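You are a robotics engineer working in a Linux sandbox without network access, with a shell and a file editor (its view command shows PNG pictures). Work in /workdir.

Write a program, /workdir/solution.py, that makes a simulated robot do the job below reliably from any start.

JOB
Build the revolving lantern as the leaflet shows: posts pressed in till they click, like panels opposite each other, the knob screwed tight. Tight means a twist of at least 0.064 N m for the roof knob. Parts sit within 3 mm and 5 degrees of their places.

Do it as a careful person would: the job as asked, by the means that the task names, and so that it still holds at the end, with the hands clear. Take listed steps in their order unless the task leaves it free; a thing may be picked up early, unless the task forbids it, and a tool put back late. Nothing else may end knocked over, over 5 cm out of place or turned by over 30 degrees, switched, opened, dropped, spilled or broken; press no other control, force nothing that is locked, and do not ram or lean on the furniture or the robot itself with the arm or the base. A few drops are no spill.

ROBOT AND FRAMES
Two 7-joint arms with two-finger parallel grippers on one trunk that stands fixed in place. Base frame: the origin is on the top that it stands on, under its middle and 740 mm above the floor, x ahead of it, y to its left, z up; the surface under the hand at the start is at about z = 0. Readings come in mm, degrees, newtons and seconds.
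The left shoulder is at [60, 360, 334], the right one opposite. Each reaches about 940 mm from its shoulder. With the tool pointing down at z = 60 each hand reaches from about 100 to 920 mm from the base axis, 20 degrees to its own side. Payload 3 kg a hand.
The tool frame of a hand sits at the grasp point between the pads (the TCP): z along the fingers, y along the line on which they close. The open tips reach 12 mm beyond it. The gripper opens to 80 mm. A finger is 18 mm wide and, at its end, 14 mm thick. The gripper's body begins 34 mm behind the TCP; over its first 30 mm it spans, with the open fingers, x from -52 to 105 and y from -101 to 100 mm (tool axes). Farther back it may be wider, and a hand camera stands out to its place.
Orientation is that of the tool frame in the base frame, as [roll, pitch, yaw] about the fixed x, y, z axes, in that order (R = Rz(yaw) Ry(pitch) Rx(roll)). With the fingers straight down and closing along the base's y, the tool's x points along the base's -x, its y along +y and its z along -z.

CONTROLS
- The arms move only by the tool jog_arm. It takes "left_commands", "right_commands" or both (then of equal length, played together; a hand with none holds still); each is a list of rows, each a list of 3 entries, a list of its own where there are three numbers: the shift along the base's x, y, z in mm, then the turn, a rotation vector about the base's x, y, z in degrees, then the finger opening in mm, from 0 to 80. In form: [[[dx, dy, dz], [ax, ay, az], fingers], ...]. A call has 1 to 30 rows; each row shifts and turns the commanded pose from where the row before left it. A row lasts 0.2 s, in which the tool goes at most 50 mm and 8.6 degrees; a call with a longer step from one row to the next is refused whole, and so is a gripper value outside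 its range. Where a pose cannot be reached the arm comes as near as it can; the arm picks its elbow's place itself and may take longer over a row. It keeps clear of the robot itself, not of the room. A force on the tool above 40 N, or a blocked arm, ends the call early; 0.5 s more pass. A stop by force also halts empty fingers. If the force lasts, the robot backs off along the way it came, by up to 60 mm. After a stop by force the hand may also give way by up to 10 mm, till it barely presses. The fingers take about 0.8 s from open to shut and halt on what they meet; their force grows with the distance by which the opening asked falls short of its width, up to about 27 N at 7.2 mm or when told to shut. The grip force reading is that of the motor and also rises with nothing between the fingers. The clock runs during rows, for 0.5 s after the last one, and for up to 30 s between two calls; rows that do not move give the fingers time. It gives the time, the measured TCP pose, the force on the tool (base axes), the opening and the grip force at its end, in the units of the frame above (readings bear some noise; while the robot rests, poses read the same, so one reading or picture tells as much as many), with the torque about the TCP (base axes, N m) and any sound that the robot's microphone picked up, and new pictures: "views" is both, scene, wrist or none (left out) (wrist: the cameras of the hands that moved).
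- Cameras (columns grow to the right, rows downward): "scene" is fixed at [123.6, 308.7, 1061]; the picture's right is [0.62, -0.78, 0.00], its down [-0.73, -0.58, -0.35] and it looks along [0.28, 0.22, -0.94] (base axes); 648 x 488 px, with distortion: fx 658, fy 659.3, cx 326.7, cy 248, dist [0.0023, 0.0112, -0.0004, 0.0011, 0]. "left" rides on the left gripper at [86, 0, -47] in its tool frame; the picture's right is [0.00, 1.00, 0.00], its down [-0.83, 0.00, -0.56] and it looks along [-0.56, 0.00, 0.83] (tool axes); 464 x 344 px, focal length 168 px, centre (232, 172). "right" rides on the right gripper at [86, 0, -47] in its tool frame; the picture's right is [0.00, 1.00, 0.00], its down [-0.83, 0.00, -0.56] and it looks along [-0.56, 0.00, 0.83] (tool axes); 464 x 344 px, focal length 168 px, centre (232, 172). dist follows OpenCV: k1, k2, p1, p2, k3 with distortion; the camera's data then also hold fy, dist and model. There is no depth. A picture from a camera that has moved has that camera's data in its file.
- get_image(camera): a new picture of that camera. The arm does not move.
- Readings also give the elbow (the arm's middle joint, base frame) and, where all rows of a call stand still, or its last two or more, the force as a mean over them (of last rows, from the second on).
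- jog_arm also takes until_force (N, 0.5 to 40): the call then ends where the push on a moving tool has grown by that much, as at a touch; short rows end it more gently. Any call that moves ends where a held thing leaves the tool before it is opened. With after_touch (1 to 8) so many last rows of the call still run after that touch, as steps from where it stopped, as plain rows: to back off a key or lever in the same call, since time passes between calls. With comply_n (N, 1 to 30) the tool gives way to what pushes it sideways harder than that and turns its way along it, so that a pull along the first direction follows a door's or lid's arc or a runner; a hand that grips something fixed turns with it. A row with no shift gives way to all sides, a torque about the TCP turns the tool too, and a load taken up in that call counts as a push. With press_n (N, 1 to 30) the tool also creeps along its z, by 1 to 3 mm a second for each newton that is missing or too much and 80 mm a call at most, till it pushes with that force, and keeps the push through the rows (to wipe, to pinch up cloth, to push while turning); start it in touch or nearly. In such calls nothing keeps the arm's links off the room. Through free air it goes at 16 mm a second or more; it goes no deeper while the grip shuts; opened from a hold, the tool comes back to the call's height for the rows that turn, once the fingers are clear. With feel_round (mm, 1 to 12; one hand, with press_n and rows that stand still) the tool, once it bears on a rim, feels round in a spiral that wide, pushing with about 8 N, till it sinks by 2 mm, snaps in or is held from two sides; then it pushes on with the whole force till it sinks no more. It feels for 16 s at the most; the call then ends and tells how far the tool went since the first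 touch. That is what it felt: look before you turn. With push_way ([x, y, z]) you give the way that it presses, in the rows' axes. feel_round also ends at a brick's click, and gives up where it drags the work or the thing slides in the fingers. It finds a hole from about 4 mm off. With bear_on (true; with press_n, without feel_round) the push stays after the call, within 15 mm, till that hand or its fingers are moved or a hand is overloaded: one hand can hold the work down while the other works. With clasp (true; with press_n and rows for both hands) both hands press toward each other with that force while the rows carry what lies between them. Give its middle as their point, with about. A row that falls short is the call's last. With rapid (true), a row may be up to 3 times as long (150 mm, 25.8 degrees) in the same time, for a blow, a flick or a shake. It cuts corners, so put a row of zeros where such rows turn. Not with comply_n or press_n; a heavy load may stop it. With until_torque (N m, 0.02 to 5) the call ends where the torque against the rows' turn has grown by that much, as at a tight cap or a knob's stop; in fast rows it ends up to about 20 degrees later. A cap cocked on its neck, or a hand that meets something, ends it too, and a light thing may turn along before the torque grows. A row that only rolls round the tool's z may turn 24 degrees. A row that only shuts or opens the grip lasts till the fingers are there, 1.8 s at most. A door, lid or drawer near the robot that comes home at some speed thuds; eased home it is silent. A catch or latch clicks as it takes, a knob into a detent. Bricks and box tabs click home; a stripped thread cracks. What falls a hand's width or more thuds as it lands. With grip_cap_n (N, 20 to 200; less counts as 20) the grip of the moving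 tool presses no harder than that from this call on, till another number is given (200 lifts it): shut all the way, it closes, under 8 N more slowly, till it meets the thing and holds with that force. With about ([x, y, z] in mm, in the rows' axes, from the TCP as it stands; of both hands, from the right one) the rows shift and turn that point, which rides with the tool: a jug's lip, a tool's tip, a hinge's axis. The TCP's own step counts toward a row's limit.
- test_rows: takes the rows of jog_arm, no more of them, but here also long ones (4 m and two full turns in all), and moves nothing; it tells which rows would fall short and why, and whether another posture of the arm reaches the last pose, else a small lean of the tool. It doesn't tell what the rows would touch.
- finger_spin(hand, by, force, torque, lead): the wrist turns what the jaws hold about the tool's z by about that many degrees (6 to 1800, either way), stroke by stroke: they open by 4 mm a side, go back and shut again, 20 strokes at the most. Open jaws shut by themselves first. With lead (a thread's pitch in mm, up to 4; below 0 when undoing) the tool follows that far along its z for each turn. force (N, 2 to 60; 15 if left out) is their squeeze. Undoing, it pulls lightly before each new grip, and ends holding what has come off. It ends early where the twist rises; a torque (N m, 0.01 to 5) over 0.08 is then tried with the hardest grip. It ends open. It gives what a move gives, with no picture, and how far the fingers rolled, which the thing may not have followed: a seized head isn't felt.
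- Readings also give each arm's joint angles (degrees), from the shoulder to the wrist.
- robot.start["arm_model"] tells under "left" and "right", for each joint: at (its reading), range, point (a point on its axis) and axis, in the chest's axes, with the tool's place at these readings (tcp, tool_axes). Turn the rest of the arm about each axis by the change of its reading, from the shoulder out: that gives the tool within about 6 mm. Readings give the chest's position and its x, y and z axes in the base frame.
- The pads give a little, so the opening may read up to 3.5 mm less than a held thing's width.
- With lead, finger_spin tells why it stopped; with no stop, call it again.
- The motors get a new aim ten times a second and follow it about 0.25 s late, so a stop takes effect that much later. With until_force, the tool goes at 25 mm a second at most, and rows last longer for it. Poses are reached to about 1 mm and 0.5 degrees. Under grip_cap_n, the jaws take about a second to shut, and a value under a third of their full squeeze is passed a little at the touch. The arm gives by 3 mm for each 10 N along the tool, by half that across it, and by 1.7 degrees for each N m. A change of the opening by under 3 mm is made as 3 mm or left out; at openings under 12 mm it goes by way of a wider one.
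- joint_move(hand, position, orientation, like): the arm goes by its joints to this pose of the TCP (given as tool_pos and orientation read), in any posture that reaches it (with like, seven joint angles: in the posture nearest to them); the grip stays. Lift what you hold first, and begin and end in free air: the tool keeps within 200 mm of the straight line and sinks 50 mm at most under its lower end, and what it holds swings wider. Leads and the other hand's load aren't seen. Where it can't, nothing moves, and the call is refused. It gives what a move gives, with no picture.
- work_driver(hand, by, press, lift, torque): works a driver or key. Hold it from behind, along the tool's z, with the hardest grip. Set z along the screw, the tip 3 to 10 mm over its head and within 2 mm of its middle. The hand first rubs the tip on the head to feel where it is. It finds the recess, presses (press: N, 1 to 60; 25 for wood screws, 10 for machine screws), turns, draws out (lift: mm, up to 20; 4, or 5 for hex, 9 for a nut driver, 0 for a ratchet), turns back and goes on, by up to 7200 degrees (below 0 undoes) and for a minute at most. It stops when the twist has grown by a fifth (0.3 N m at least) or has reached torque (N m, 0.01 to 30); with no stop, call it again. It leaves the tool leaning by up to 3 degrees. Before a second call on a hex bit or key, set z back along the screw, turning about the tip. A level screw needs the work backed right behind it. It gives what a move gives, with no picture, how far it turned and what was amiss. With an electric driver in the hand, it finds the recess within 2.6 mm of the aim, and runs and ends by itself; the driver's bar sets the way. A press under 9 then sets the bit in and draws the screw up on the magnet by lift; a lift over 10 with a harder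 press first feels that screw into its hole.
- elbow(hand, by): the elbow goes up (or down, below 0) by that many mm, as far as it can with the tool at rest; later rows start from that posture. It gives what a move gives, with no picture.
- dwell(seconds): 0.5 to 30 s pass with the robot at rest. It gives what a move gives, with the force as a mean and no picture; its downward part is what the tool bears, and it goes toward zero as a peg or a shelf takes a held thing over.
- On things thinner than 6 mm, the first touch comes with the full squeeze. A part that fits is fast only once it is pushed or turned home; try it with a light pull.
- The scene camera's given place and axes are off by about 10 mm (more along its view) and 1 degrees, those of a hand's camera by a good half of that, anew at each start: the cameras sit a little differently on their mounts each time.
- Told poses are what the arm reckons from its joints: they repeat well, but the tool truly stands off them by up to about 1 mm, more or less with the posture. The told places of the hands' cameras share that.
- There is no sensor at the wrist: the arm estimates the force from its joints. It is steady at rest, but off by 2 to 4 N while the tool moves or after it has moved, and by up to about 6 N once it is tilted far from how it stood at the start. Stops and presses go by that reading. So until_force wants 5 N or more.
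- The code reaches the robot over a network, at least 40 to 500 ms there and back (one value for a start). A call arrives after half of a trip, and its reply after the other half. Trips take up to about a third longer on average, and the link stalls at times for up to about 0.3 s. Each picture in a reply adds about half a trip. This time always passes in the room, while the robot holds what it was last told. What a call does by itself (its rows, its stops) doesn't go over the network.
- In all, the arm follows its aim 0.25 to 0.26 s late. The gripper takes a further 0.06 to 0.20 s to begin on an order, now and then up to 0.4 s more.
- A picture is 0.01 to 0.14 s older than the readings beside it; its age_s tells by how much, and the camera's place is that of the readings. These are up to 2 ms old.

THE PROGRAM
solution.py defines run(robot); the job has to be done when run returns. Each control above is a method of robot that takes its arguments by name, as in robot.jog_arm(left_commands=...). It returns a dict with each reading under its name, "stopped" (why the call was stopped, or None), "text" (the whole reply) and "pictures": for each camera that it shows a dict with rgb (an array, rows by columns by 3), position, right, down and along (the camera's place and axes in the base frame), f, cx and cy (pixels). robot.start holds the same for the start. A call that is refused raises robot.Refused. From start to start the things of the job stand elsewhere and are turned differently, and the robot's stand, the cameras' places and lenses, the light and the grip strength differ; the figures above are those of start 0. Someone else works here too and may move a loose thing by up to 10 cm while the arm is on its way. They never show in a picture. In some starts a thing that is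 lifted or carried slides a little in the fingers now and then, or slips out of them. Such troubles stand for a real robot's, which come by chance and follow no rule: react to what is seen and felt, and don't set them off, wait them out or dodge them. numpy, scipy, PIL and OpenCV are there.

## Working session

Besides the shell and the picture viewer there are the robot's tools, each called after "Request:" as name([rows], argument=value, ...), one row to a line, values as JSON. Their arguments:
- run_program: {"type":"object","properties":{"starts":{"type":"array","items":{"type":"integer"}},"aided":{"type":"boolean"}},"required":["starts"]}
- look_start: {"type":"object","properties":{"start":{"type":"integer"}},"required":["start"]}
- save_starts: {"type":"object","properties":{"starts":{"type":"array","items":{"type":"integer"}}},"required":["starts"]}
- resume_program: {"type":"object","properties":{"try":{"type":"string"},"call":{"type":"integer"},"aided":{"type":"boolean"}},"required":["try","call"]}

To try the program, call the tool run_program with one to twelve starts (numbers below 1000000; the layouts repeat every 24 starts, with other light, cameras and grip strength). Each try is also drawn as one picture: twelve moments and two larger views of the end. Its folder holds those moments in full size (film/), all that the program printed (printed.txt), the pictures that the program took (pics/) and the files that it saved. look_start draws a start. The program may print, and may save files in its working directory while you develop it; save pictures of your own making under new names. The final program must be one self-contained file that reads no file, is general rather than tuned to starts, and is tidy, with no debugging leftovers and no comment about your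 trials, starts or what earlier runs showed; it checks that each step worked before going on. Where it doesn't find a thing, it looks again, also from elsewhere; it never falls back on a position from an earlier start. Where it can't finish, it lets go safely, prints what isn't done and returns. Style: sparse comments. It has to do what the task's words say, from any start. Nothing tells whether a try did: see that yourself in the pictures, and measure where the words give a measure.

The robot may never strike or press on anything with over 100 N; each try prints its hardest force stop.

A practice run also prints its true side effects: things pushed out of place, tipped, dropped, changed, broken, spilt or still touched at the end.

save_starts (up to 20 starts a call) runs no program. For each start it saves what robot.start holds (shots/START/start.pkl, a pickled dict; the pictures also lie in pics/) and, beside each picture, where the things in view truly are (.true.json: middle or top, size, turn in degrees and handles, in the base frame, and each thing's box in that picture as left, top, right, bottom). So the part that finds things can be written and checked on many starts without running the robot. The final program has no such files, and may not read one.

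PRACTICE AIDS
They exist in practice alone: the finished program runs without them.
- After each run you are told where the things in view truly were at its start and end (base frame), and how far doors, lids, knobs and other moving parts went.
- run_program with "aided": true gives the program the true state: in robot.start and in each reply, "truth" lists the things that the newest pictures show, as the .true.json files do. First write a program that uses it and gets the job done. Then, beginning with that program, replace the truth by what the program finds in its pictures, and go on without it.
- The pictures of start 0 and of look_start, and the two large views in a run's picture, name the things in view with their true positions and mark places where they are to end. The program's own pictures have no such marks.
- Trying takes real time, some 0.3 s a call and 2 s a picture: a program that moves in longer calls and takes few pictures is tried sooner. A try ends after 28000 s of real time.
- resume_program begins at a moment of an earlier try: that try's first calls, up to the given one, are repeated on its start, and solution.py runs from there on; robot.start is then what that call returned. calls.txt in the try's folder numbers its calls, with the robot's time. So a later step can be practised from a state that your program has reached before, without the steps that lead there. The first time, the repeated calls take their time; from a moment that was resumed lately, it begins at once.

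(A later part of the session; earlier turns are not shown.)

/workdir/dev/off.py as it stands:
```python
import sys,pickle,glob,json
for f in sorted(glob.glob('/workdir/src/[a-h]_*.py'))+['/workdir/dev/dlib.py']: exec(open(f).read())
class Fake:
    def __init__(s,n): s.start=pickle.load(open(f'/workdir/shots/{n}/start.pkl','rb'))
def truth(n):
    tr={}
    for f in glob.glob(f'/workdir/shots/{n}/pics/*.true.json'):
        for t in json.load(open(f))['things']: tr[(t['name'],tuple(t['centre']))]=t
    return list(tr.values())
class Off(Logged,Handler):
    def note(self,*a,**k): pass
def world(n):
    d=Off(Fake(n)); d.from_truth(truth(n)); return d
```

```bash
cd /workdir && cat src/h_build.py src/i_run.py; cat dev/dlib.py dev/e9.py; cat mk tmp/s.sh tmp/n.sh
```

```text
# ---------------------------------------------------------------- building

# Height over its seat from which a part can strike, how far short of the seat it counts as in, and the push to send it home.
FITS = {"lamp": (8, 5, 8), "spindle": (16, 7, 0), "drum": (67, 6, 0), "post": (13, 7, 0), "panel": (110, 18, 6),
        "frame": (14, 7, 10), "roof": (10, 5, 10), "knob": (11, 9, 0)}
SIDES = [flat(yaw=yaw) @ flat(0, SOCKET, BASE_TOP) for yaw in SQUARE]
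LEAD, TIGHT = 1.0, 0.064


class Builder(Righter):
    def loose(self, kind, colour=None):
        return [t for t in self.things if t.kind == kind and t.seat is None and colour in (None, t.colour)]

    def fitted(self, kind):
        return [t for t in self.things if t.kind == kind and t.seat is not None]

    def aim(self, load):
        view = load.arm.view()
        self.refit_held(load, view)
        share, frame = self.refit_lantern([view])
        if share < 0.65:
            share, frame = max((share, frame), self.refit_lantern([view], 8.0, (16, 10, 6, 3, 2)), key=lambda entry: entry[0])
        if share < 0.55:
            start = load.arm.tool
            load.arm.go(moved(start, max(260 - start[2, 3], 1) * UP), step=15)
            self.find(self.base)
            raise Blocked("the lantern has moved")
        self.place_lantern(frame)

    def lower(self, load, seat, offset):
        """Brings the held part down on its seat; gives how far above it the part has stopped."""
        arm, entry = load.arm, FITS[load.thing.kind][0]

        def goal(height):
            return moved(self.base.frame @ seat, height * UP + offset) @ inverse(load.held)

        self.aim(load)
        for look, height in enumerate((entry + 14, entry + 6, entry + 8, entry + 8, entry + 8)):
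            self.settle(arm, goal(height), look=True, until_force=10)
            self.aim(load)
            off = inverse(moved(self.base.frame @ seat, height * UP + offset)) @ load.frame
            self.note("off", off[:3, 3], turn_of(off))
            if look and np.linalg.norm(off[:2, 3]) < 1.8 and np.linalg.norm(turn_of(off)) < 1.5:
                break
        arm.go(goal(entry + 3), goal(-6), step=5, until_force=7)
        self.note("in", load.frame[2, 3], arm=arm)
        self.check_load()
        return load.frame[2, 3] - seat[2, 3]

    def press(self, arm, force):
        """Pushes down with that force and eases off again."""
        arm.jog(arm.rest_rows(8), press_n=force, push_way=[0, 0, -1])
        self.note("press", self.load.frame[2, 3], arm=arm)
        heard = arm.heard
        arm.go(moved(arm.tool, 0.36 * force * UP), step=4, rest=1)
        self.note("eased", self.load.frame[2, 3], arm=arm)
        return heard or arm.heard

    def insert(self, load, seat):
        arm, kind = load.arm, load.thing.kind
        entry, within, push = FITS[kind]
        for attempt, offset in enumerate(((0, 0), (0, 0), (2, 0), (-2, 0), (0, 1.5), (0, -1.5), (4, 0), (-4, 0))):
            offset = unit(arm.tool[:3, :2].T * (1, 1, 0)).T @ offset
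            if kind == "drum" and attempt:
                offset = offset / 2 + self.spindle_tip(arm) - apply(self.base.frame @ seat, (0, 0, 66)) * (1, 1, 0)
            left = self.lower(load, seat, offset)
            clicked = arm.heard
            if left < within:
                break
            self.note("MISS", kind, left)
            arm.go(moved(arm.tool, (max(entry - left, 0) + 18) * UP), step=6, look=True)
            self.check_load()
        else:
            raise Blocked("the %s does not go into its place" % kind)
        if push and left > 1:
            self.press(arm, push)
        if kind == "post" and not (clicked or any(self.press(arm, force) for force in (16, 24, 30, 30))):
            self.doubts.append("a post was not heard to click")

    def spindle_tip(self, arm):
        """Moves the drum out of the camera's way to see where the spindle points."""
        start = arm.tool
        arm.go(moved(start, -55 * start[:3, 0] * (1, 1, 0)), step=20, rest=1, look=True)
        self.check_load()
        frame = self.refit_leaning(self.fitted("spindle")[0], [arm.view()])[1]
        arm.go(start, step=20, rest=1, look=True)
        return apply(frame, (0, 0, 104)) * (1, 1, 0)

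    def deliver(self, load, seats, top):
        """Carries the held part to the best of the seats and puts it in; gives the seat's number and the part's frame there."""
        arm, kind = load.arm, load.thing.kind
        turned = [(index, seat @ flat(yaw=yaw)) for index, seat in enumerate(seats) for yaw in GRIPS[kind][4]]

        def test(arm, tool, slant, index, seat):
            return self.way(arm, moved(tool, -4 * UP), top) and (tool, index, seat)

        for _ in range(3):
            tools = [self.base.frame @ seat @ inverse(load.held) for _, seat in turned]
            prices = self.rate(arm, tools, load.gap + 14, self.space(load.thing), top)[0][0]
            choice = self.pick([(price, arm, tool, np.zeros(3), *entry) for price, tool, entry in zip(prices, tools, turned)], test)
            if not choice:
                break
            tool, index, seat = choice
            try:
                self.travel(arm, moved(tool, (FITS[kind][0] + 55) * UP), top, look=True)
                self.insert(load, seat)
                return index, seat
            except Blocked as setback:
                self.note("Blocked:", setback)
                self.shunned.append((arm, tool, np.zeros(3)))
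                arm.go(moved(arm.tool, max(top - arm.tool[2, 3], 20) * UP), step=20)
        self.hindered.append((arm, load.thing))
        self.put_back(load)
        raise Lost(load.thing, "could not be brought to its place")

    def install(self, kind, seats, colour=None):
        """Puts a part of that kind on one of the seats, given in the base's frame, and tells on which."""
        last = trouble = None
        for _ in range(8):
            try:
                if last:
                    self.find(last)
                thing = min(self.loose(kind, colour), key=lambda part: part.fallen)
                if (thing.fallen or kind == "knob") and thing is not last:
                    self.find(thing)
                last = thing
                places = [self.base.frame @ seat for seat in seats]
                self.set_right(thing, places)
                arm, grasp, slant, top, _ = self.choose(thing, places)
                load = self.take(arm, thing, grasp, slant, top)
                index, seat = self.deliver(load, seats, top)
                if kind == "post" and not self.fitted("post"):
                    self.make_room(load)
                if kind == "knob":
                    self.screw(load, seat)
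                else:
                    self.release()
                self.truth(arm, thing.kind, "base", near=self.base.place)
                self.confirm(arm, thing, seat)
                return index
            except Setback as setback:
                self.note("Setback:", setback)
                trouble = setback
                self.back_off()
        raise Failed("the %s could not be fitted: %s" % (kind, trouble))

    def confirm(self, arm, thing, seat):
        """Counts the part as fitted if the camera shows it in its seat, if need be from other sides."""
        left, views = thing.frame, [arm.view()]
        for again in (False, True):
            if again:
                arm.opening = 80.0
                views = self.look_at(arm, apply(left, (0, 0, 20)), (-50, 70), (200, 240, 280), -12) or views
            thing.seat, thing.frame = seat, self.base.frame @ seat
            share, frame = self.refit_lantern(views)
            self.place_lantern(frame if share > 0.55 else self.base.frame)
            leaning = thing.kind in ("spindle", "drum")
            share, frame = self.refit_leaning(thing, views) if leaning else self.refit(thing, views, 1.0)
            off = inverse(thing.frame) @ frame
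            self.note("seat", thing.kind, share, off[:3, 3], turn_of(off))
            if share > FAIR[thing.kind] - 0.05 and (leaning or np.linalg.norm(off[:3, 3]) < 3 and lean_of(off) < 4):
                if thing.kind in ("lamp", "roof"):
                    thing.seat = inverse(self.base.frame) @ frame
                    self.place_lantern(self.base.frame)
                thing.holder, thing.grip = None, "tip" if thing.kind == "drum" else thing.kind
                return
        thing.seat, thing.frame = None, left
        raise Lost(thing, "does not sit right")

    def straighten(self, thing):
        """Sets the spindle, or the drum with it, upright where it has tipped in the lamp's hole."""
        views = [self.active.view()]
        for _ in range(6):
            upright = self.base.frame @ thing.seat
            share, frame = self.refit_leaning(thing, views)
            self.truth(self.active, thing.kind, "base", near=self.base.place)
            try:
                if share < FAIR[thing.kind] - 0.05:
                    self.active.opening = 80.0
                    views = self.look_at(self.active, apply(upright, (0, 0, 55)), (-30, 60), (170, 200, 240), -26) or views
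                elif lean_of(frame) < 2:
                    return
                else:
                    thing.frame = frame
                    arm, grasp, slant, top, _ = self.choose(thing, [upright])
                    load = self.seize(arm, thing, grasp, slant, top)
                    arm.go(upright @ inverse(load.held), step=2, swing=1, rest=2)
                    self.release()
                    views = [arm.view()]
            except Setback as setback:
                self.note("Setback:", setback)
                self.back_off()
                views = [self.active.view()]
            share, frame = self.refit_lantern(views)
            self.place_lantern(frame if share > 0.55 else self.base.frame)
        self.doubts.append("the %s may not stand upright" % thing.kind)

    def awkwardness(self, places):
        """The left arm's strain at the hardest of the later steps, with the lantern at each of these places."""
        holds = [[side @ pose((0, 0, 101), downward(yaw, tilt)) for yaw in (0, 180) for tilt in (0, 10)] for side in SIDES]
        holds.append([pose((0, 0, 210), downward(yaw)) for yaw in SQUARE])
        tools = np.array([flat(*place, 0, yaw_of(self.base.frame)) @ np.array(holds) for place in places])
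        return self.arms[0].strain(tools.reshape(-1, 4, 4)).reshape(tools.shape[:3]).min(2).max(1)

    def make_room(self, load):
        """Slides the lantern by its first post away from the robot, where no hand could finish it."""
        arm, place = load.arm, self.base.place[:2]
        if self.awkwardness([place])[0] < 3:
            return
        free = self.clearance(self.base, *[t for t in self.things if t.seat is not None], load.thing)
        tall = np.minimum(cv2.distanceTransform((self.clutter < 90).astype(np.uint8), cv2.DIST_L2, 5), 45) * CELL
        spots = GRID[::3, ::3][free[::3, ::3] > 104]
        way = place + np.linspace(0.25, 1, 8)[:, None, None] * (spots - place)
        spots = np.vstack([place, spots[free[cells(way)].min(0) > min(102, free[cells(place)] - 3)]])
        spots = spots[np.argsort(np.linalg.norm(spots - place, axis=1))[:200]]
        price = 8 * self.awkwardness(spots) + 0.1 * np.linalg.norm(spots - place, axis=1) - 0.4 * tall[cells(spots)]
        start = arm.tool
        arm.go(moved(start, np.append(spots[price.argmin()] - place, 0)), step=8, rest=1, until_force=16)
        self.note("dragged", spots[price.argmin()], arm=arm)
        self.place_lantern(arm.tool @ inverse(start) @ self.base.frame)

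    def spin(self, arm, by, torque):
        """Turns the knob along its thread; gives how far, and whether it stopped at that torque."""
        reading = arm.call("finger_spin", hand=arm.hand, by=by, force=15, torque=torque, lead=np.sign(by) * LEAD)
        arm.opening = float(GRIPS["knob"][2])
        self.note("spin", arm=arm)
        return abs(reading["fingers rolled"]), "torque" in (reading["stopped"] or "")

    def screw(self, load, seat):
        """Runs the knob down until it is seen on the roof and a second, harder try turns it no further."""
        arm, knob, self.load = load.arm, load.thing, None
        for _ in range(8):
            stopped = self.spin(arm, 1800, TIGHT * 1.5)[1]
            turned, tight = self.spin(arm, 60, TIGHT * 2) if stopped else (0, False)
            view, home = arm.view(), self.base.frame @ seat
            share, knob.frame = max((self.refit(knob, [view], 1.5, (3, 2, 2), moved(home, z * UP)) for z in range(0, 8)),
                                    key=lambda entry: entry[0])
            self.note("knob", share, knob.place - home[:3, 3])
            self.truth(arm, "knob", near=self.base.place)
            if share < FAIR["knob"] - 0.2 or tight and turned < 20:
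                break
        cocked = tight and share > FAIR["knob"] and knob.place[2] - home[2, 3] > 3.5
        if cocked:
            self.spin(arm, -1800, TIGHT * 3)
        arm.grip(GRIPS["knob"][2])
        arm.go(moved(arm.tool, 50 * UP), step=15, look=True)
        if cocked or not tight:
            raise Lost(knob, "is not tight on the roof")

    def build(self):
        self.install("lamp", [flat(z=14)])
        axis = flat(*self.fitted("lamp")[0].seat[:2, 3])
        self.install("spindle", [axis @ flat(z=20)])
        self.straighten(*self.fitted("spindle"))
        self.install("drum", [axis @ flat(z=58)])
        sockets = [flat(*corner, 9) for corner in CORNERS]
        while sockets:
            sockets.pop(self.install("post", sockets))
        self.straighten(*self.fitted("drum"))
        first = self.install("panel", SIDES, "red")
        self.install("panel", [SIDES[first - 2]], "red")
        sides = [SIDES[first - 1], SIDES[first - 3]]
        while sides:
            sides.pop(self.install("panel", sides, "yellow"))
        self.install("frame", [flat(z=132)])
        self.straighten(*self.fitted("drum"))
        self.install("roof", [flat(z=136)])
        self.install("knob", [self.fitted("roof")[0].seat @ flat(z=61)])

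    def retire(self):
        """Lets go of what is held and takes the hand away."""
        if self.active:
            try:
                self.back_off()
                self.park(self.active)
            except (Failed, self.robot.Refused) as trouble:
                self.doubts.append("the %s hand may not be clear: %s" % (self.active.hand, trouble))


def run(robot):
    builder = Builder(robot)
    try:
        builder.survey()
        builder.build()
        print("The lantern is built.")
    except Exception as trouble:
        missing = [kind for kind in FITS if builder.loose(kind) or not builder.things]
        print("Not finished: %s. Still to fit: %s." % (trouble, ", ".join(missing)))
    builder.retire()
    for doubt in builder.doubts:
        print("In doubt: %s." % doubt)
import pickle, traceback, time
np.set_printoptions(precision=2, suppress=True, linewidth=190)
NAMES={'lantern base':'base','round lamp':'lamp','brass spindle':'spindle','picture drum':'drum','top frame':'frame','lantern roof':'roof','grooved post':'post','roof knob':'knob','red lantern panel':'panel','yellow lantern panel':'panel'}
class Logged:
    LOG=[]; VIEWS=[]; TEXT=[]
    def note(self,*words,arm=None,entries=None,**data):
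        s=' '.join(('%.2f'%w if isinstance(w,float) else str(w)) for w in words)
        if arm is not None:
            r=arm.reading; extra=[l for l in r['text'].split('\n') if l.strip() and not l.startswith(('clock','left_','right_','chest','left joints','right joints','stops so'))]
            s+=' %s t%.0f %s F%s M%s gap %.1f/%.0f %s'%(arm.hand[0],r['clock'],arm.tool[:3,3].round(1),arm.force,r[arm.hand+'_moment'],arm.gap,r[arm.hand+'_grasp_force'],' | '.join(extra)[:260])
        if entries is not None:
            names={id(v):k for k,v in SHAPES.items()}; E=[]
            for e in entries:
                if not any(e[0] is v for v in self.VIEWS): self.VIEWS.append(e[0])
                E.append(([e[0] is v for v in self.VIEWS].index(True),e[1],names.get(id(e[2])),e[3],[(names.get(id(a)),b) for a,b in e[4]]))
            s='#%d '%len(self.LOG)+s; self.LOG.append(E)
        self.TEXT.append(s); open('notes.txt','a').write(s+'\n')
    def dump(self):
        V=[dict(v.__dict__,rgb=v.rgb.astype(np.uint8),fingers=None) for v in self.VIEWS]
        pickle.dump((V,self.LOG),open('log.pkl','wb'))
    def truth(self,arm,*kinds,near=None):
        for t in arm.reading.get('truth',[]):
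            if NAMES.get(t['name']) in kinds and (near is None or np.hypot(*(np.array(t['centre'][:2])-near[:2]))<110): self.note('    truth',t['name'],t['centre'],t['yaw'],t['tilt'],t['foot_top_z'])
    def check(self,load):
        h={'lamp':12,'spindle':52,'drum':29,'post':68.5,'panel':54,'frame':5.5,'roof':36,'knob':18}[load.thing.kind]; c=apply(load.frame,(0,0,h))
        for t in load.arm.reading.get('truth',[]):
            if NAMES.get(t['name'])==load.thing.kind and np.linalg.norm(c-t['centre'])<30: self.note('    err',load.thing.kind,((t['centre']-c)@load.arm.tool[:3,:3]).round(1),'tilt',t['tilt'],'%.1f'%lean_of(load.frame))
    def from_truth(self,tr):
        T=[]
        for t in tr:
            k=NAMES.get(t['name']); c=t['centre']
            if not k:
                if 'leaflet' in t['name']:
                    loc=apply(inverse(flat(c[0],c[1],0,t['yaw'])),lift(GRID,0)); m=(abs(loc[...,0])<210)&(abs(loc[...,1])<97)
                    self.clutter[m]=np.maximum(self.clutter[m],np.minimum((loc[...,1][m]+97)*1.9,265))
                elif 'hold' not in t['name']:
                    loc=apply(inverse(flat(c[0],c[1],0,t['yaw'])),lift(GRID,0)); m=(abs(loc[...,0])<t['size'][0]/2+2)&(abs(loc[...,1])<t['size'][1]/2+2)
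                    self.clutter[m]=np.maximum(self.clutter[m],t['foot_top_z'][1])
                continue
            F=flat(c[0],c[1],t['foot_top_z'][0],t['yaw'])
            if k=='knob': F=flat(c[0],c[1],13,t['yaw'])@pose((0,0,0),turn((0,90,0)))@pose((0,0,-18))
            T.append(Thing(k,F,t['name'].split()[0] if k=='panel' else None))
        P=sorted([t for t in T if t.kind=='post'],key=lambda t:t.place[0]); T.append(Thing('rack',flat(*P[1].place[:2],0,yaw_of(P[1].frame)+90)))
        P=[t for t in T if t.kind=='panel']; T.append(Thing('stand',flat(*np.mean([p.place[:2] for p in P],0),0,yaw_of(P[0].frame))))
        self.things=T; self.base=[t for t in T if t.kind=='base'][0]
        self.table=(GRID[...,1]<max(t.place[1] for t in T)+70)&(GRID[...,0]<700)
    def compare(self):
        for t in self.robot.start.get('truth',[]):
            k=NAMES.get(t['name']); C=[u for u in self.things if u.kind==k and (u.colour or '') in t['name']]
            if C:
                d=min(np.hypot(*(apply(u.frame,(0,0,18))-t['centre'])[:2]) for u in C)
                if d>4: self.note('    OFF',t['name'],'%.0f'%d)
        pickle.dump(self.robot.start.get('truth',[]),open('truth.pkl','wb'))
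class Dev(Logged,Builder):
    def find(self,thing,least=0.55):
        try: super().find(thing,least)
        finally:
            self.truth(self.active,thing.kind,near=thing.place)
            self.note('found',thing.kind,apply(thing.frame,(0,0,{'lamp':12,'spindle':52,'drum':29,'post':68.5,'knob':18}.get(thing.kind,0))),lean_of(thing.frame))
def run(robot):
    d=Dev(robot)
    try: d.survey(); d.compare(); d.build(); d.note('DONE')
    except Exception: d.note('EXC',traceback.format_exc()[-900:])
    try: d.retire()
    except Exception: d.note('EXC',traceback.format_exc()[-900:])
    d.note('doubts',d.doubts); d.dump()
#!/bin/bash
cat src/[a-h]_*.py dev/dlib.py dev/$1.py > solution.py && python3 dev/lint.py solution.py
#!/bin/bash
for r in runs/$1*/; do echo "== $r $(grep -c '^shut' $r/notes.txt) grips; $(grep -c SLID $r/notes.txt) slid"; sed 's/ M\[[^]]*\]//; s/; the commanded pose.*//; s/  */ /g' $r/notes.txt | grep -E "^(UNWOUND|dragged|LOST|Setback|Blocked|BUMP|MISS|JOINT|short|DONE|doubts|found|knob|FORCED|.*Failed:|.*Error| OFF)" | cut -c1-${2:-150}; done
#!/bin/bash
# usage: n.sh run [pattern]
sed 's/stopped in row \([0-9]*\) ([a-z]* hand): the force on the tool changed by as much as was asked; the commanded.*/TOUCH\1/; s/ M\[[^]]*\]//; s/; the commanded pose.*//; s/  */ /g' runs/$1*/notes.txt | grep -E "${2:-.}" | cut -c1-${3:-170}
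```

```bash
cd /workdir && tmp/s.sh 028; tmp/n.sh 028_start24 . 200 | grep -v ^posture | tail -60
```

```text
== runs/028_start24/ 13 grips; 1 slid
 OFF roof knob 9
dragged [420. 276.] l t377 [494.3 256.8 117.1] F[-0.4 0.1 -4.4] gap 17.9/34 
found base [418.78 276.34 -0.07] 0.00
<run_path>.Failed: the base is not to be found
doubts []
== runs/028_start31/ 17 grips; 1 slid
MISS spindle 17.20
MISS spindle 17.66
MISS spindle 17.73
UNWOUND right 3.42 [ 70. -14. 2. 126. 0. 79. -0.] r t337 [187.7 61.1 379.9] F[ 0.9 -1.7 0.3] gap 17.1/0 
dragged [228. -24.] r t468 [248.2 51.1 122.1] F[0.1 0.7 0.4] gap 18.0/24 
UNWOUND right 3.05 [ 63. -12. 2. 124. 0. 79. -0.] r t480 [248.3 49.6 380.5] F[ 0.7 -1.7 1.3] gap 31.9/0 
found knob [160.92 426.99 12.79] 91.99
UNWOUND left 1.62 [ 33. -14. 1. 126. 0. 79. -0.] l t1065 [425.3 114.8 379.9] F[ 1.2 -1.6 -0.9] gap 31.9/0 
found knob [366.66 139.69 12.82] 91.99
found knob [395.9 134.64 18. ] 0.00
Setback: the knob could not be reached: the knob is not where it was
found knob [306.75 147.74 18. ] 0.00
knob 0.96 [-0.57 -1.95 4.24]
knob 0.96 [-1.7 -0.55 1.57]
knob 0.95 [-1.2 0.28 0.5 ]
DONE
doubts []
== runs/028_start36/ 13 grips; 0 slid
Setback: the lamp could not be reached: the lamp is not where it was
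found lamp [158.55 587.77 12. ] 0.00
dragged [408. 180.] l t442 [434. 108.5 123.2] F[-1.2 -0.9 -3.4] gap 17.9/25 
MISS post 13.75
LOST panel l t754 [522.1 650.6 143.9] F[ 1.6 -0.1 -0.6] gap 0.0/20 stopped in row 7 (left hand): the held thing left the tool
Setback: the panel is not in the fingers
found panel [517.47 650.28 5.25] 2.72
LOST panel l t862 [358.6 204.2 289.6] F[ 2. -0.9 -0.7] gap 0.0/19 stopped in row 14 (left hand): the held thing left the tool
Setback: the panel is not in the fingers
found panel [358.88 203.95 0. ] 0.00
<run_path>.Failed: the panel is not to be found
doubts []
== runs/028_start37/ 0 grips; 0 slid
Setback: there is no way to bring the lamp to its place
found lamp [ 29.83 231.94 12. ] 0.00
UNWOUND left 3.30 [-145. -8. -5. 118. -0. 79. 0.] l t296 [-356.1 599.2 380. ] F[-0.4 0.3 -2.1] gap 79.6/0 
Setback: there is no way to bring the lamp to its place
found lamp [ 29.87 231.72 12. ] 0.00
Setback: there is no way to bring the lamp to its place
found lamp [ 30.03 231.65 12. ] 0.00
Setback: there is no way to bring the lamp to its place
found lamp [ 29.89 231.89 12. ] 0.00
UNWOUND left 3.29 [-145. -8. -5. 118. -1. 79. 1.] l t719 [-355.2 601. 380.2] F[ 0.4 -0.4 0.2] gap 79.6/0 
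Setback: there is no way to bring the lamp to its place
found lamp [ 30.02 231.83 12. ] 0.00
UNWOUND left 3.90 [-144. -7. -6. 118. -0. 79. 1.] l t866 [-356.3 599. 379.4] F[1.8 0.9 0. ] gap 79.6/0 
Setback: there is no way to bring the lamp to its place
found lamp [ 29.8 232.09 12. ] 0.00
Setback: there is no way to bring the lamp to its place
found lamp [ 29.89 232.04 12. ] 0.00
UNWOUND left 3.80 [-144. -7. -6. 118. -1. 80. 0.] l t1141 [-355.7 600.3 380.2] F[-0.3 1.6 0.5] gap 79.6/0 
Setback: there is no way to bring the lamp to its place
<run_path>.Failed: the lamp could not be fitted: there is no way to bring the lamp to its place
doubts []
== runs/028_start45/ 20 grips; 2 slid
 OFF grooved post 4
LOST lamp l t180 [272.5 404. 50.3] F[ 0.2 -1.5 -0.4] gap 7.4/0 head pan, tilt: [3.7, 65.0] | stopped in row 5 (left hand): the held thing left the too
Setback: the lamp is not in the fingers
found lamp [271.77 398.98 12. ] 0.00
LOST frame r t952 [191.3 89.1 99.7] F[ 0.3 -1.2 -0.5] gap 0.0/25 head pan, tilt: [3.7, 65.0] | stopped in row 3 (right hand): the held thing left the 
Setback: the frame is not in the fingers
found frame [244.83 78.67 -0. ] 0.00
found knob [149.59 273.82 12.82] 91.99
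found knob [287.41 97.78 12.79] 92.01
UNWOUND left 3.37 [-145. -7. -5. 118. -0. 80. 0.] l t1188 [-355.8 600.3 379.9] F[ 0.9 -0.7 4.6] gap 80.0/0 head pan, tilt: [3.7, 65.0]
LOST knob r t1211 [287.4 92.5 127.2] F[ 1.5 0.4 -0.9] gap 0.0/23 head pan, tilt: [3.7, 65.0] | stopped in row 4 (right hand): the held thing left the 
Setback: the knob is not in the fingers
found knob [287.3 97.13 12.75] 92.01
found knob [301.69 86.62 18. ] 0.00
knob 0.84 [0.32 0.42 2.94]
knob 0.83 [0.26 1.13 0.86]
knob 0.88 [0.83 0.91 0.34]
DONE
doubts []
== runs/028_start46/ 1 grips; 0 slid
UNWOUND left 2.16 [ 59. 1. 18. 108. -0. 80. 0.] l t89 [ 184.1 -156. 380.2] F[-0.5 -1.2 0.3] gap 80.0/0 
JOINT MOVE left hand would fall short: row 1, 3 (row 1: the arm would meet the other arm; short by 33.0 mm and 0.0 degrees; another posture of the arm
<run_path>.Failed: the left hand has no way to [-356. 600. 420.]
JOINT MOVE left hand would fall short: row 1, 3 (row 1: the arm would meet the other arm; short by 32.0 mm and 0.0 degrees; another posture of the arm
doubts ['the left hand may not be clear: the left hand has no way to [-356. 600. 420.]']
#193 lantern [ 5.85 -3.48 -1.22 0. 0.03 -2.58] 0.27
#194 lantern [-0.03 3.51 0.45 0. -0.01 -2.67] 0.09
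#195 lantern [ -0.2 -10.3 0. 0.01 -0. -1.16] 0.18
#196 lantern [ 3.78 3.38 -1.09 -0.01 -0.01 0.64] 0.19
#197 lantern [-2.39 -9.7 -0.29 0.01 0. -4.8 ] 0.16
#198 lantern [-1.73 -2.27 -0.07 0.01 0.03 0.75] 0.23
#199 lantern [ 5.01 1.74 -0.33 0. 0.01 3.67] 0.14
#200 lantern [-7.17 -3.56 0.36 -0.01 0.01 4.93] 0.20
#201 lantern [-0.2 6.09 -0.28 0.01 -0. -2.9 ] 0.17
#202 lantern [ 6.07 -5.02 -0.37 -0. 0.01 0.41] 0.19
#203 lantern [-5.83 -0.74 -0.48 0.01 -0.01 -4.73] 0.15
#204 lantern [ 3.77 -4.62 0.36 0. -0.01 -1.01] 0.24
#205 lantern [ 6.67 -6.54 -0.1 0.01 -0.01 3.44] 0.15
#206 lantern [-3.54 -3.71 0.01 0. -0.01 8.53] 0.22
#207 lantern [ 2.93 2. -0.71 -0. -0.02 4.74] 0.22
#208 lantern [ 2.61 0.95 -0.36 -0.01 0. -4.69] 0.12
#209 lantern [-0.17 -3.91 0.63 0. 0.01 -3.26] 0.19
#210 lantern [ 3.97 -4.91 0.01 -0.01 -0. -1.1 ] 0.11
#211 lantern [-3.82 -9.86 -0.27 0.01 -0.01 -2.52] 0.21
#212 lantern [-1.41 -0.29 -0.26 0.01 0. -3.9 ] 0.18
#213 lantern [ 4.65 -2.29 -0.34 -0.01 -0. -3.25] 0.21
#214 lantern [ 5.35 0.78 0.42 0.01 -0.01 1.14] 0.11
#215 lantern [ 5.54 -5.18 0.45 0.01 -0. 1.04] 0.13
#216 lantern [ 0.04 6.23 0.28 0. 0.01 -1.42] 0.18
#217 lantern [-3.66 -1.55 -0.55 0. 0.02 -2.95] 0.18
#218 lantern [ 1.1 -2.45 0.15 -0.01 -0. 1.03] 0.09
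#219 lantern [-4.68 -4.14 -0.67 0. 0.01 5.13] 0.25
#220 lantern [ 0.24 -3.67 -0.33 0.01 -0.01 -3.03] 0.17
#221 lantern [ 3.11 0.5 -0.04 -0.03 0.01 -2.16] 0.23
#222 lantern [ 5.5 2.39 0.32 0. -0.01 2.27] 0.12
#223 lantern [ -1. -12.21 -0.41 -0. -0. -3.15] 0.18
#224 lantern [ 3.55 0.13 -0.38 -0. -0.03 -0.04] 0.23
#225 search base [] None
 truth lantern base [419.0, 275.0, 11.0] -150.00 0 [0.0, 22.0]
found base [418.78 276.34 -0.07] 0.00
EXC ~~~~~~~^^
 File "solution.py", line 2020, in build
 self.install("frame", [flat(z=132)])
 ~~~~~~~~~~~~^^^^^^^^^^^^^^^^^^^^^^^^
 File "solution.py", line 1886, in install
 index, seat = self.deliver(load, seats, top)
 ~~~~~~~~~~~~^^^^^^^^^^^^^^^^^^
 File "solution.py", line 1861, in deliver
 self.insert(load, seat)
 ~~~~~~~~~~~^^^^^^^^^^^^
 File "solution.py", line 1821, in insert
 left = self.lower(load, seat, offset)
 File "solution.py", line 1795, in lower
 self.aim(load)
 ~~~~~~~~^^^^^^
 File "solution.py", line 1781, in aim
 self.find(self.base)
 ~~~~~~~~~^^^^^^^^^^^
 File "solution.py", line 2088, in find
 try: super().find(thing,least)
 ~~~~~~~~~~~~^^^^^^^^^^^^^
 File "solution.py", line 1635, in find
 raise Failed("the %s is not to be found" % thing.kind)
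<run_path>.Failed: the base is not to be found
doubts []
```

```bash
cd /workdir && cat dev/see.py; cat tmp/t5.py; cat tmp/t8.py; cat dev/e14.py
```

```text
import sys,pickle,glob
sys.path.insert(0,'/workdir/dev')
for f in sorted(glob.glob('/workdir/src/[a-h]_*.py')): exec(open(f).read())
np.set_printoptions(precision=2,suppress=True,linewidth=170)
from mont import mont
def load(run):
    V,L=pickle.load(open(glob.glob(f'/workdir/runs/{run}*/log.pkl')[0],'rb')); W=[]
    for d in V:
        v=View.__new__(View); v.__dict__=dict(d,rgb=d['rgb'].astype(np.float32),fingers=fingers(d['gap'])); W.append(v)
    return [[(W[i],c,SHAPES.get(k),F,[(SHAPES[a],b) for a,b in o if a]) for i,c,k,F,o in E] for E in L]
def overlay(entries,size=520,pad=14,dots=True,box=None):
    v=entries[-1][0]; entries=[e for e in entries if e[0] is v]
    SS=[Sight(*e) for e in entries]; SS=[S for S in SS if len(S.points)]
    if box is None:
        a=np.vstack([S.pixels for S in SS]) if SS else np.array([[150,120],[310,330]])
        c=(a.min(0)+a.max(0))/2; h=np.ptp(a,axis=0).max()/2+pad
    else: c=np.array(box[:2],float); h=box[2]
    s=size/(2*h); M=np.array([[s,0,size/2-s*c[0]],[0,s,size/2-s*c[1]]])
    im=cv2.warpAffine(v.rgb[:,:,::-1].astype(np.uint8),M,(size,size),flags=cv2.INTER_CUBIC)
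    for S in SS if dots else []:
        S.measure(2); ok=((np.abs(S.offsets)<0.9)&(S.weights>0.15)).any(1)
        for p,o in zip(S.pixels,ok): cv2.circle(im,tuple(int(round(t*16)) for t in M@[*p,1]),24,(0,255,0) if o else (255,0,255),-1,cv2.LINE_AA,4)
    return im
if __name__=='__main__':
    L=load(sys.argv[1]); ims=[]
    for t in sys.argv[2].split(','):
        n=int(t.rstrip('rf')); ims.append((t,overlay(L[n],int(sys.argv[4]) if len(sys.argv)>4 else 480,dots='r' not in t,box=(232,172,232) if 'f' in t else None)))
    mont(ims,'/workdir/tmp/a.png',int(sys.argv[3]) if len(sys.argv)>3 else 4,1)
def ortho(v,cam,F,xr,yr,s=8,grid=10):
    xs=np.arange(xr[0],xr[1],1/s); ys=np.arange(yr[1],yr[0],-1/s)
    P=F[:3,3]+xs[None,:,None]*F[:3,0]+ys[:,None,None]*F[:3,1]
    im=cv2.remap(v.rgb[:,:,::-1].astype(np.uint8),v.project(P,cam).astype(np.float32),None,cv2.INTER_CUBIC)
    for y in range(int(np.ceil(yr[0]/grid)*grid),int(yr[1]),grid):
        r=int((yr[1]-y)*s); cv2.line(im,(0,r),(14,r),(255,255,0),1); cv2.putText(im,str(y),(16,r+4),0,0.4,(255,255,0),1)
    for x in range(int(np.ceil(xr[0]/grid)*grid),int(xr[1]),grid):
        c=int((x-xr[0])*s); cv2.line(im,(c,im.shape[0]-12),(c,im.shape[0]),(255,255,0),1); cv2.putText(im,str(x),(c-6,im.shape[0]-14),0,0.4,(255,255,0),1)
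    return im

def bundle(make,d0,groups,sp=(1.5,1.5,1.5,1,1,1),sd=1.5,reaches=(4,3,2,2,2),fixed=()):
    """groups: list of (F,[(view,cam,others)])"""
    names=[k for k in d0 if k not in fixed]; n=len(names); x=np.zeros(n+6*len(groups)); prior=np.array([sd]*n+list(sp)*len(groups))
    shape=lambda x: make(**dict(d0,**{k:d0[k]+x[i] for i,k in enumerate(names)}))
    for reach in reaches:
        sh0=shape(x); alt=[shape(x+0.01*np.eye(len(x))[i]) for i in range(n)]; J=[];O=[];W=[];E=[]
        for g,(F0,vs) in enumerate(groups):
            p=x[n+6*g:n+6*g+6]; F=F0@nudge(p)
            for v,c,o in vs:
                S=Sight(v,c,sh0,F,o); E.append((v,c,sh0,F,o))
                if not len(S.points): continue
                S.measure(reach); j=np.zeros((len(S.points),len(x))); eye=apply(inverse(F),c[:3,3])
                f=lambda G,P:((v.project(apply(G,P),c)-S.pixels)*S.normal).sum(1)/0.01
                for i in range(n): j[:,i]=f(F,alt[i].outline(eye)[S.keep,:3])
                for i in range(6): j[:,n+6*g+i]=f(F0@nudge(p+0.01*np.eye(6)[i]),S.points)
                J.append(j);O.append(S.offsets);W.append(S.weights)
        J,O,W=np.vstack(J),np.vstack(O),np.vstack(W); ch=np.zeros(len(x))
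        for w in np.geomspace(reach*.6,reach*.25,5):
            m=O-(J@ch)[:,None]; vo=W*np.exp(-.5*(m/w)**2); pk=vo.argmax(1)[:,None]; wt=np.take_along_axis(vo,pk,1)[:,0]/.36
            N=J.T@(J*wt[:,None])+np.diag(prior**-2.); ch=np.linalg.solve(N,J.T@(wt*np.take_along_axis(O,pk,1)[:,0])-x/prior**2)
        x=x+ch
    sg=np.sqrt(np.diag(np.linalg.inv(N)))
    print('share %.2f'%((np.abs(m)<.9)&(W>.15)).any(1).mean(),' '.join(f'{k}={d0[k]+x[i]:.2f}({sg[i]:.2f})' for i,k in enumerate(names)),'mean pose',x[n:].reshape(-1,6).mean(0))
    return E
def gather(runs,kind,least=0.7,far=230):
    G=[]; seen=set()
    for r in runs:
        for E in load(r):
            for v,c,sh,F,o in E:
                key=(id(v),tuple((F[:3,3]/20).round()))
                if sh is SHAPES[kind] and key not in seen and np.linalg.norm(c[:3,3]-F[:3,3])<far:
                    S=Sight(v,c,sh,F,o)
                    if len(S.points)<20: continue
                    S.measure(2)
                    if ((np.abs(S.offsets)<0.9)&(S.weights>0.15)).any(1).mean()>least: G.append((F,[(v,c,o)])); seen.add(key)
        globals().setdefault('KEEP',[]).append(G)
    return G
import sys; sys.path.insert(0,'/workdir/dev')
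exec(open('/workdir/dev/off.py').read())
import data
D=data.surveys()
def recal(run):
    """recalibrate a logged survey offline"""
    V,L=pickle.load(open(f'/workdir/runs/{run}/log.pkl','rb')); W=data.views_of(V,globals())
    notes=open(f'/workdir/runs/{run}/notes.txt').read().split('\n'); lens={}
    for hand in HANDS:
        idx=[int(l.split()[0][1:]) for l in notes if l.startswith('#') and 'lens '+hand in l][-1]; E=L[idx]
        base=flat(*E[0][3][:2,3],0,yaw_of(E[0][3])); l0=inverse(W[E[0][0]].told)@E[0][1]
        lay=lambda x:[(W[e[0]],W[e[0]].told@nudge(x[:6]),SHAPES['base'],swayed(base,np.array([x[6],x[7],0,0,0,x[8]])),[(SHAPES[a],b) for a,b in e[4] if a]) for e in E]
        x,share,_=fit(lay,(8,8,8,1,1,1,8,8,4),(10,6,4,2,2),np.r_[l0[:3,3],turn_of(l0),0,0,0]); lens[hand]=x[:6]
    s=[int(l.split()[0][1:]) for l in notes if l.startswith('#') and 'survey' in l][0]
    views=[W[e[0]] for e in L[s]]
    for v in views: v.camera=v.told@nudge(lens[v.hand])
    return views
class B(Logged,Builder):
    def note(self,*a,**k):
        if 'OFF' in str(a[0]): print('   ',*a)
def dry(d):
    def inst(kind,seats,colour=None):
        things=d.loose(kind,colour); thing=things[0]
        if thing.fallen:
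            P=d.turnings(thing,16); out.append('turn %.0f'%min([p[0] for p in P],default=99)); thing.frame=flat(400,100)
        P=d.plan(thing,[d.base.frame@s for s in seats]); best=min(P,key=lambda p:p[0]) if P else None
        out.append('%s %s'%(kind[:3],'%.0f%s'%(best[0],best[1].hand[0]) if best else 'NONE'))
        i=int(np.argmin([np.linalg.norm((d.base.frame@s-best[5][0])[:2,3]) for s in seats])) if best and best[5] else 0
        thing.seat=seats[i]; thing.frame=d.base.frame@seats[i]; return i
    out=[]; d.install=inst; d.straighten=lambda t:None; d.build(); return ' '.join(out)
if __name__=='__main__':
  for run in sys.argv[1:]:
    n=int(run.split('start')[1]); d=B(Fake(n%24)); d.robot.start['truth']=pickle.load(open(f'/workdir/runs/{run}/truth.pkl','rb'))
    print(run,d.take_stock(recal(run))); d.compare(); print(dry(d))
import sys; A=sys.argv[1:]; sys.argv=sys.argv[:1]
exec(open('/workdir/tmp/t5.py').read())
class FArm:
    def __init__(s): s.tool=np.eye(4)
    def go(s,t,**k): s.tool=t
def dry(d):
    def inst(kind,seats,colour=None):
        things=d.loose(kind,colour); thing=things[0]
        if thing.fallen:
            P=d.turnings(thing,16); out.append('turn %.0f'%min([p[0] for p in P],default=99)); thing.frame=flat(400,100)
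        P=d.plan(thing,[d.base.frame@s for s in seats]); best=min(P,key=lambda p:p[0]) if P else None
        out.append('%s %s'%(kind[:3],'%.0f%s'%(best[0],best[1].hand[0]) if best else 'NONE'))
        i=int(np.argmin([np.linalg.norm((d.base.frame@s-best[5][0])[:2,3]) for s in seats])) if best and best[5] else 0
        thing.seat=seats[i]; thing.frame=d.base.frame@seats[i]
        if kind=='post' and len(d.fitted('post'))==1:
            l=type('L',(),dict(arm=FArm(),thing=thing)); p=d.base.place.copy(); a=d.awkwardness([p[:2]])[0]; d.make_room(l)
            out.append('[%.0f'%a+(' ->%s %.0f]'%(d.base.place[:2].round(),d.awkwardness([d.base.place[:2]])[0]) if np.linalg.norm(p-d.base.place)>1 else ']'))
        return i
    out=[]; d.install=inst; d.straighten=lambda t:None; d.build(); return ' '.join(out)
for n in map(int,A):
    d=B(Fake(n)); d.from_truth(truth(n))
    if not d.loose('knob'): d.things.append(Thing('knob',flat(400,100)))
    print(n,dry(d),flush=True)
class Dev(Logged,Builder):
    DROPS={}
    def take(self,arm,thing,grasp,slant,top,opening=None):
        load=super().take(arm,thing,grasp,slant,top,opening)
        if self.DROPS.get(thing.kind):
            how=self.DROPS[thing.kind].pop(0)
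            if how:
                side,tilt,down=how
                free=self.clearance(thing); d=np.linalg.norm(GRID-thing.place[:2],axis=2)
                spot=GRID.reshape(-1,2)[np.where(free>side,-d,-1e4).argmax()] if side else arm.tool[:2,3]
                t=pose((*spot,arm.tool[2,3]),turn(tilt*arm.tool[:3,1])@arm.tool[:3,:3])
                arm.go(t,moved(t,-down*UP),step=25)
                arm.grip(min(arm.gap+25,80)); arm.call('dwell',seconds=1.0)
                self.note('FORCED DROP',thing.kind,arm=arm)
                self.load=None; thing.frame=flat(*load.frame[:2,3]); raise Lost(thing,'dropped on purpose')
        return load
    def find(self,thing,least=0.55):
        try: super().find(thing,least)
        finally:
            self.truth(self.active,thing.kind,near=thing.place)
            self.note('found',thing.kind,apply(thing.frame,(0,0,{'lamp':12,'spindle':52,'drum':29,'post':68.5,'knob':18}.get(thing.kind,0))),lean_of(thing.frame))
def run(robot):
    d=Dev(robot)
    d.DROPS={'lamp':[(60,-45,60)],'spindle':[(60,-15,60)],'drum':[(60,-30,40)],'post':[(70,-10,60),(0,-8,0)]}
    try: d.survey(); d.compare(); d.build()
    except Exception: d.note('EXC',traceback.format_exc()[-900:])
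    d.note('doubts',d.doubts); d.dump()
```

```bash
cd /workdir && tmp/n.sh 028_start24 . 200 | grep -v ^posture | grep -n "" | sed -n '/#10[0-9]/,/#13[2-3]/p' | head -90 | cut -c1-160
```

```text
265:#100 refit panel [-0.08 -0.12 -0.13 -0.08 0.1 0.18] 0.72
266:down [ 0.32 -0.22 0.26] l t653 [526.2 739.4 105.4] F[ 0.3 -0.1 0.7] gap 17.9/0 
267:shut l t654 [526.2 739.3 105.5] F[ 0.2 -0.1 0.8] gap 3.1/34 
268:== left 0.25 tilt 0 yaw 121 [0. 0.] 
269:#101 held panel 0.72 1.82 1.93
270: pitch -0.00
271: err panel [ 0.5 0.2 -1.2] tilt 1 0.9
272:#102 lantern [ 0.37 -0.42 0.23 0.01 -0.02 -0.06] 0.79
273:#103 held panel 0.86 2.10 2.11
274: pitch -0.20
275: err panel [ 0.2 -0.1 -0.8] tilt 1 0.3
276:#104 lantern [0.13 0.19 0.3 0.03 0.02 0.06] 0.82
277:off [-0.02 0.23 0.87] [-0.07 0.28 0. ]
278:#105 held panel 0.78 1.93 2.08
279: pitch -0.40
280: err panel [ 0.5 0.4 -0. ] tilt 0 0.4
281:#106 lantern [-0.26 -0.19 0.24 0.01 -0. -0.04] 0.83
282:off [ 0.31 -1.04 -0.29] [-0.27 -0.28 -0.06]
283:in 21.85 l t676 [465.5 302.8 122.7] F[0.5 0.1 1.9] gap 3.1/34 TOUCH25
284: truth lantern base [419.0, 275.0, 11.0] -150.00 0 [0.0, 22.0]
285: truth red lantern panel [447.0, 229.0, 76.0] -149.00 0 [22.0, 130.0]
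286: truth yellow lantern panel [466.0, 303.0, 76.0] -59.00 0 [22.0, 130.0]
287: truth red lantern panel [391.0, 322.0, 76.0] 30.00 0 [22.0, 130.0]
288:#107 lantern [ 0.18 0.19 0.08 -0. -0.02 0.11] 0.85
289:#108 refit panel [-0.04 0.28 0.01 -0.77 -0.32 0.41] 1.00
290:seat panel 1.00 [-0.26 0.1 0.01] [-0.12 -0.83 0.41]
291:== left 4.36 tilt 10 yaw 110 [0. 0.] 
292:#109 refit panel [-3.61 -1.66 0.13 -2.29 4.19 2.76] 0.85
293:#110 refit panel [-0.03 -0.27 -0.06 0.61 0.39 -0.27] 0.92
294:down [-0.12 0.15 -0.13] l t700 [567.7 756.2 105.8] F[ 0.8 -0.1 1.3] gap 17.9/0 
295:shut l t701 [567.6 756.2 105.8] F[0.7 0. 1.1] gap 3.1/34 
296:== left 0.55 tilt 10 yaw 121 [0. 0.] 
297:#111 held panel 0.84 2.05 2.05
298: pitch -0.00
299: err panel [0.5 0.1 0.2] tilt 0 0.6
300:#112 lantern [-0.3 0.46 0.04 -0.05 0. 0.03] 0.71
301:#113 held panel 0.82 2.01 2.01
302: pitch -0.20
303: err panel [-0.6 0.3 -0.1] tilt 1 0.3
304:#114 lantern [-0.07 -0.03 -0.06 -0.03 0.03 -0.01] 0.76
305:off [0.06 0.24 0.05] [ 0.28 -0.17 0.13]
306:#115 held panel 0.81 2.00 2.00
307: pitch -0.00
308: err panel [-0.9 0.4 0.1] tilt 0 0.1
309:#116 lantern [ 0.1 0.23 -0.13 -0.02 0.03 -0.01] 0.75
310:off [-0.32 -0.42 0.39] [-0.14 0.03 -0.42]
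311:in 21.86 l t724 [372.8 247.7 122.9] F[ 1.2 0.7 -0.4] gap 3.1/34 TOUCH25
312: truth lantern base [419.0, 275.0, 11.0] -150.00 0 [0.0, 22.0]
313: truth red lantern panel [447.0, 229.0, 76.0] -149.00 0 [22.0, 130.0]
314: truth yellow lantern panel [466.0, 303.0, 76.0] -59.00 0 [22.0, 130.0]
315: truth red lantern panel [391.0, 322.0, 76.0] 30.00 0 [22.0, 130.0]
316: truth yellow lantern panel [373.0, 248.0, 76.0] -59.00 0 [22.0, 130.0]
317:#117 lantern [ 0.04 -0.05 0.19 -0.01 0.02 0.05] 0.79
318:#118 refit panel [-1.67 -1.05 0.03 -0.33 0.8 0.3 ] 1.00
319:seat panel 1.00 [ 0.05 -1.97 0.03] [-0.86 0.12 0.3 ]
320:== left 4.10 tilt 32 yaw -112 [0. 0.] 
321:#119 refit frame [-0.9 0.34 -0.04 -0. 0. 0.01] 0.98
322:#120 refit frame [-0.15 0.03 0.04 -0.01 0.02 0. ] 0.98
323:down [-0.07 -0.04 -0.36] l t745 [270.1 497.5 15.5] F[ 1.2 -0.2 1.9] gap 48.0/1 
324:shut l t746 [270. 497.5 15.5] F[ 1.5 -0.4 1. ] gap 27.7/34 
325:== left 0.85 tilt 32 yaw -149 [0. 0.] 
326:#121 held frame 0.92 1.84 1.84
327: err frame [ 0.3 -0.6 -0.2] tilt 0 0.4
328:#122 lantern [-0.6 -0.57 -0.03 -0. 0. -0.02] 0.78
329:#123 held frame 0.93 1.87 1.88
330: err frame [-0.4 -1.3 0.3] tilt 0 0.2
331:#124 lantern [ 0.31 0.84 -0.07 -0.01 0. 0.12] 0.72
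332:off [ 0.18 -0.46 0.04] [-0.07 -0.19 -0.35]
333:#125 held frame 0.92 1.88 1.90
334: err frame [-0.4 -0.8 -0.1] tilt 0 0.1
335:#126 lantern [ 0.33 -0.18 -0.03 -0. 0. 0.03] 0.50
336:#127 lantern [ 0.32 -0.19 -0.02 -0. 0. 0.03] 0.51
337:#128 lantern [ 0.53 -0.88 -0.11 0.03 -0.03 0.02] 0.41
338:#129 lantern [11.98 -4.24 -0.77 -0.02 -0.03 1.83] 0.24
339:#130 lantern [ 2.56 4.15 -0.53 -0.01 -0.01 0.67] 0.22
340:#131 lantern [ 2.41 -11.16 -0.59 0.01 -0.01 -1.28] 0.25
341:#132 lantern [-6.92 0.99 0.45 0.03 0.02 1.37] 0.23
```

```bash
cd /workdir && python3 dev/see.py 028_start24 124,126,128,128fr 2 700
```

```text
(no output)
```

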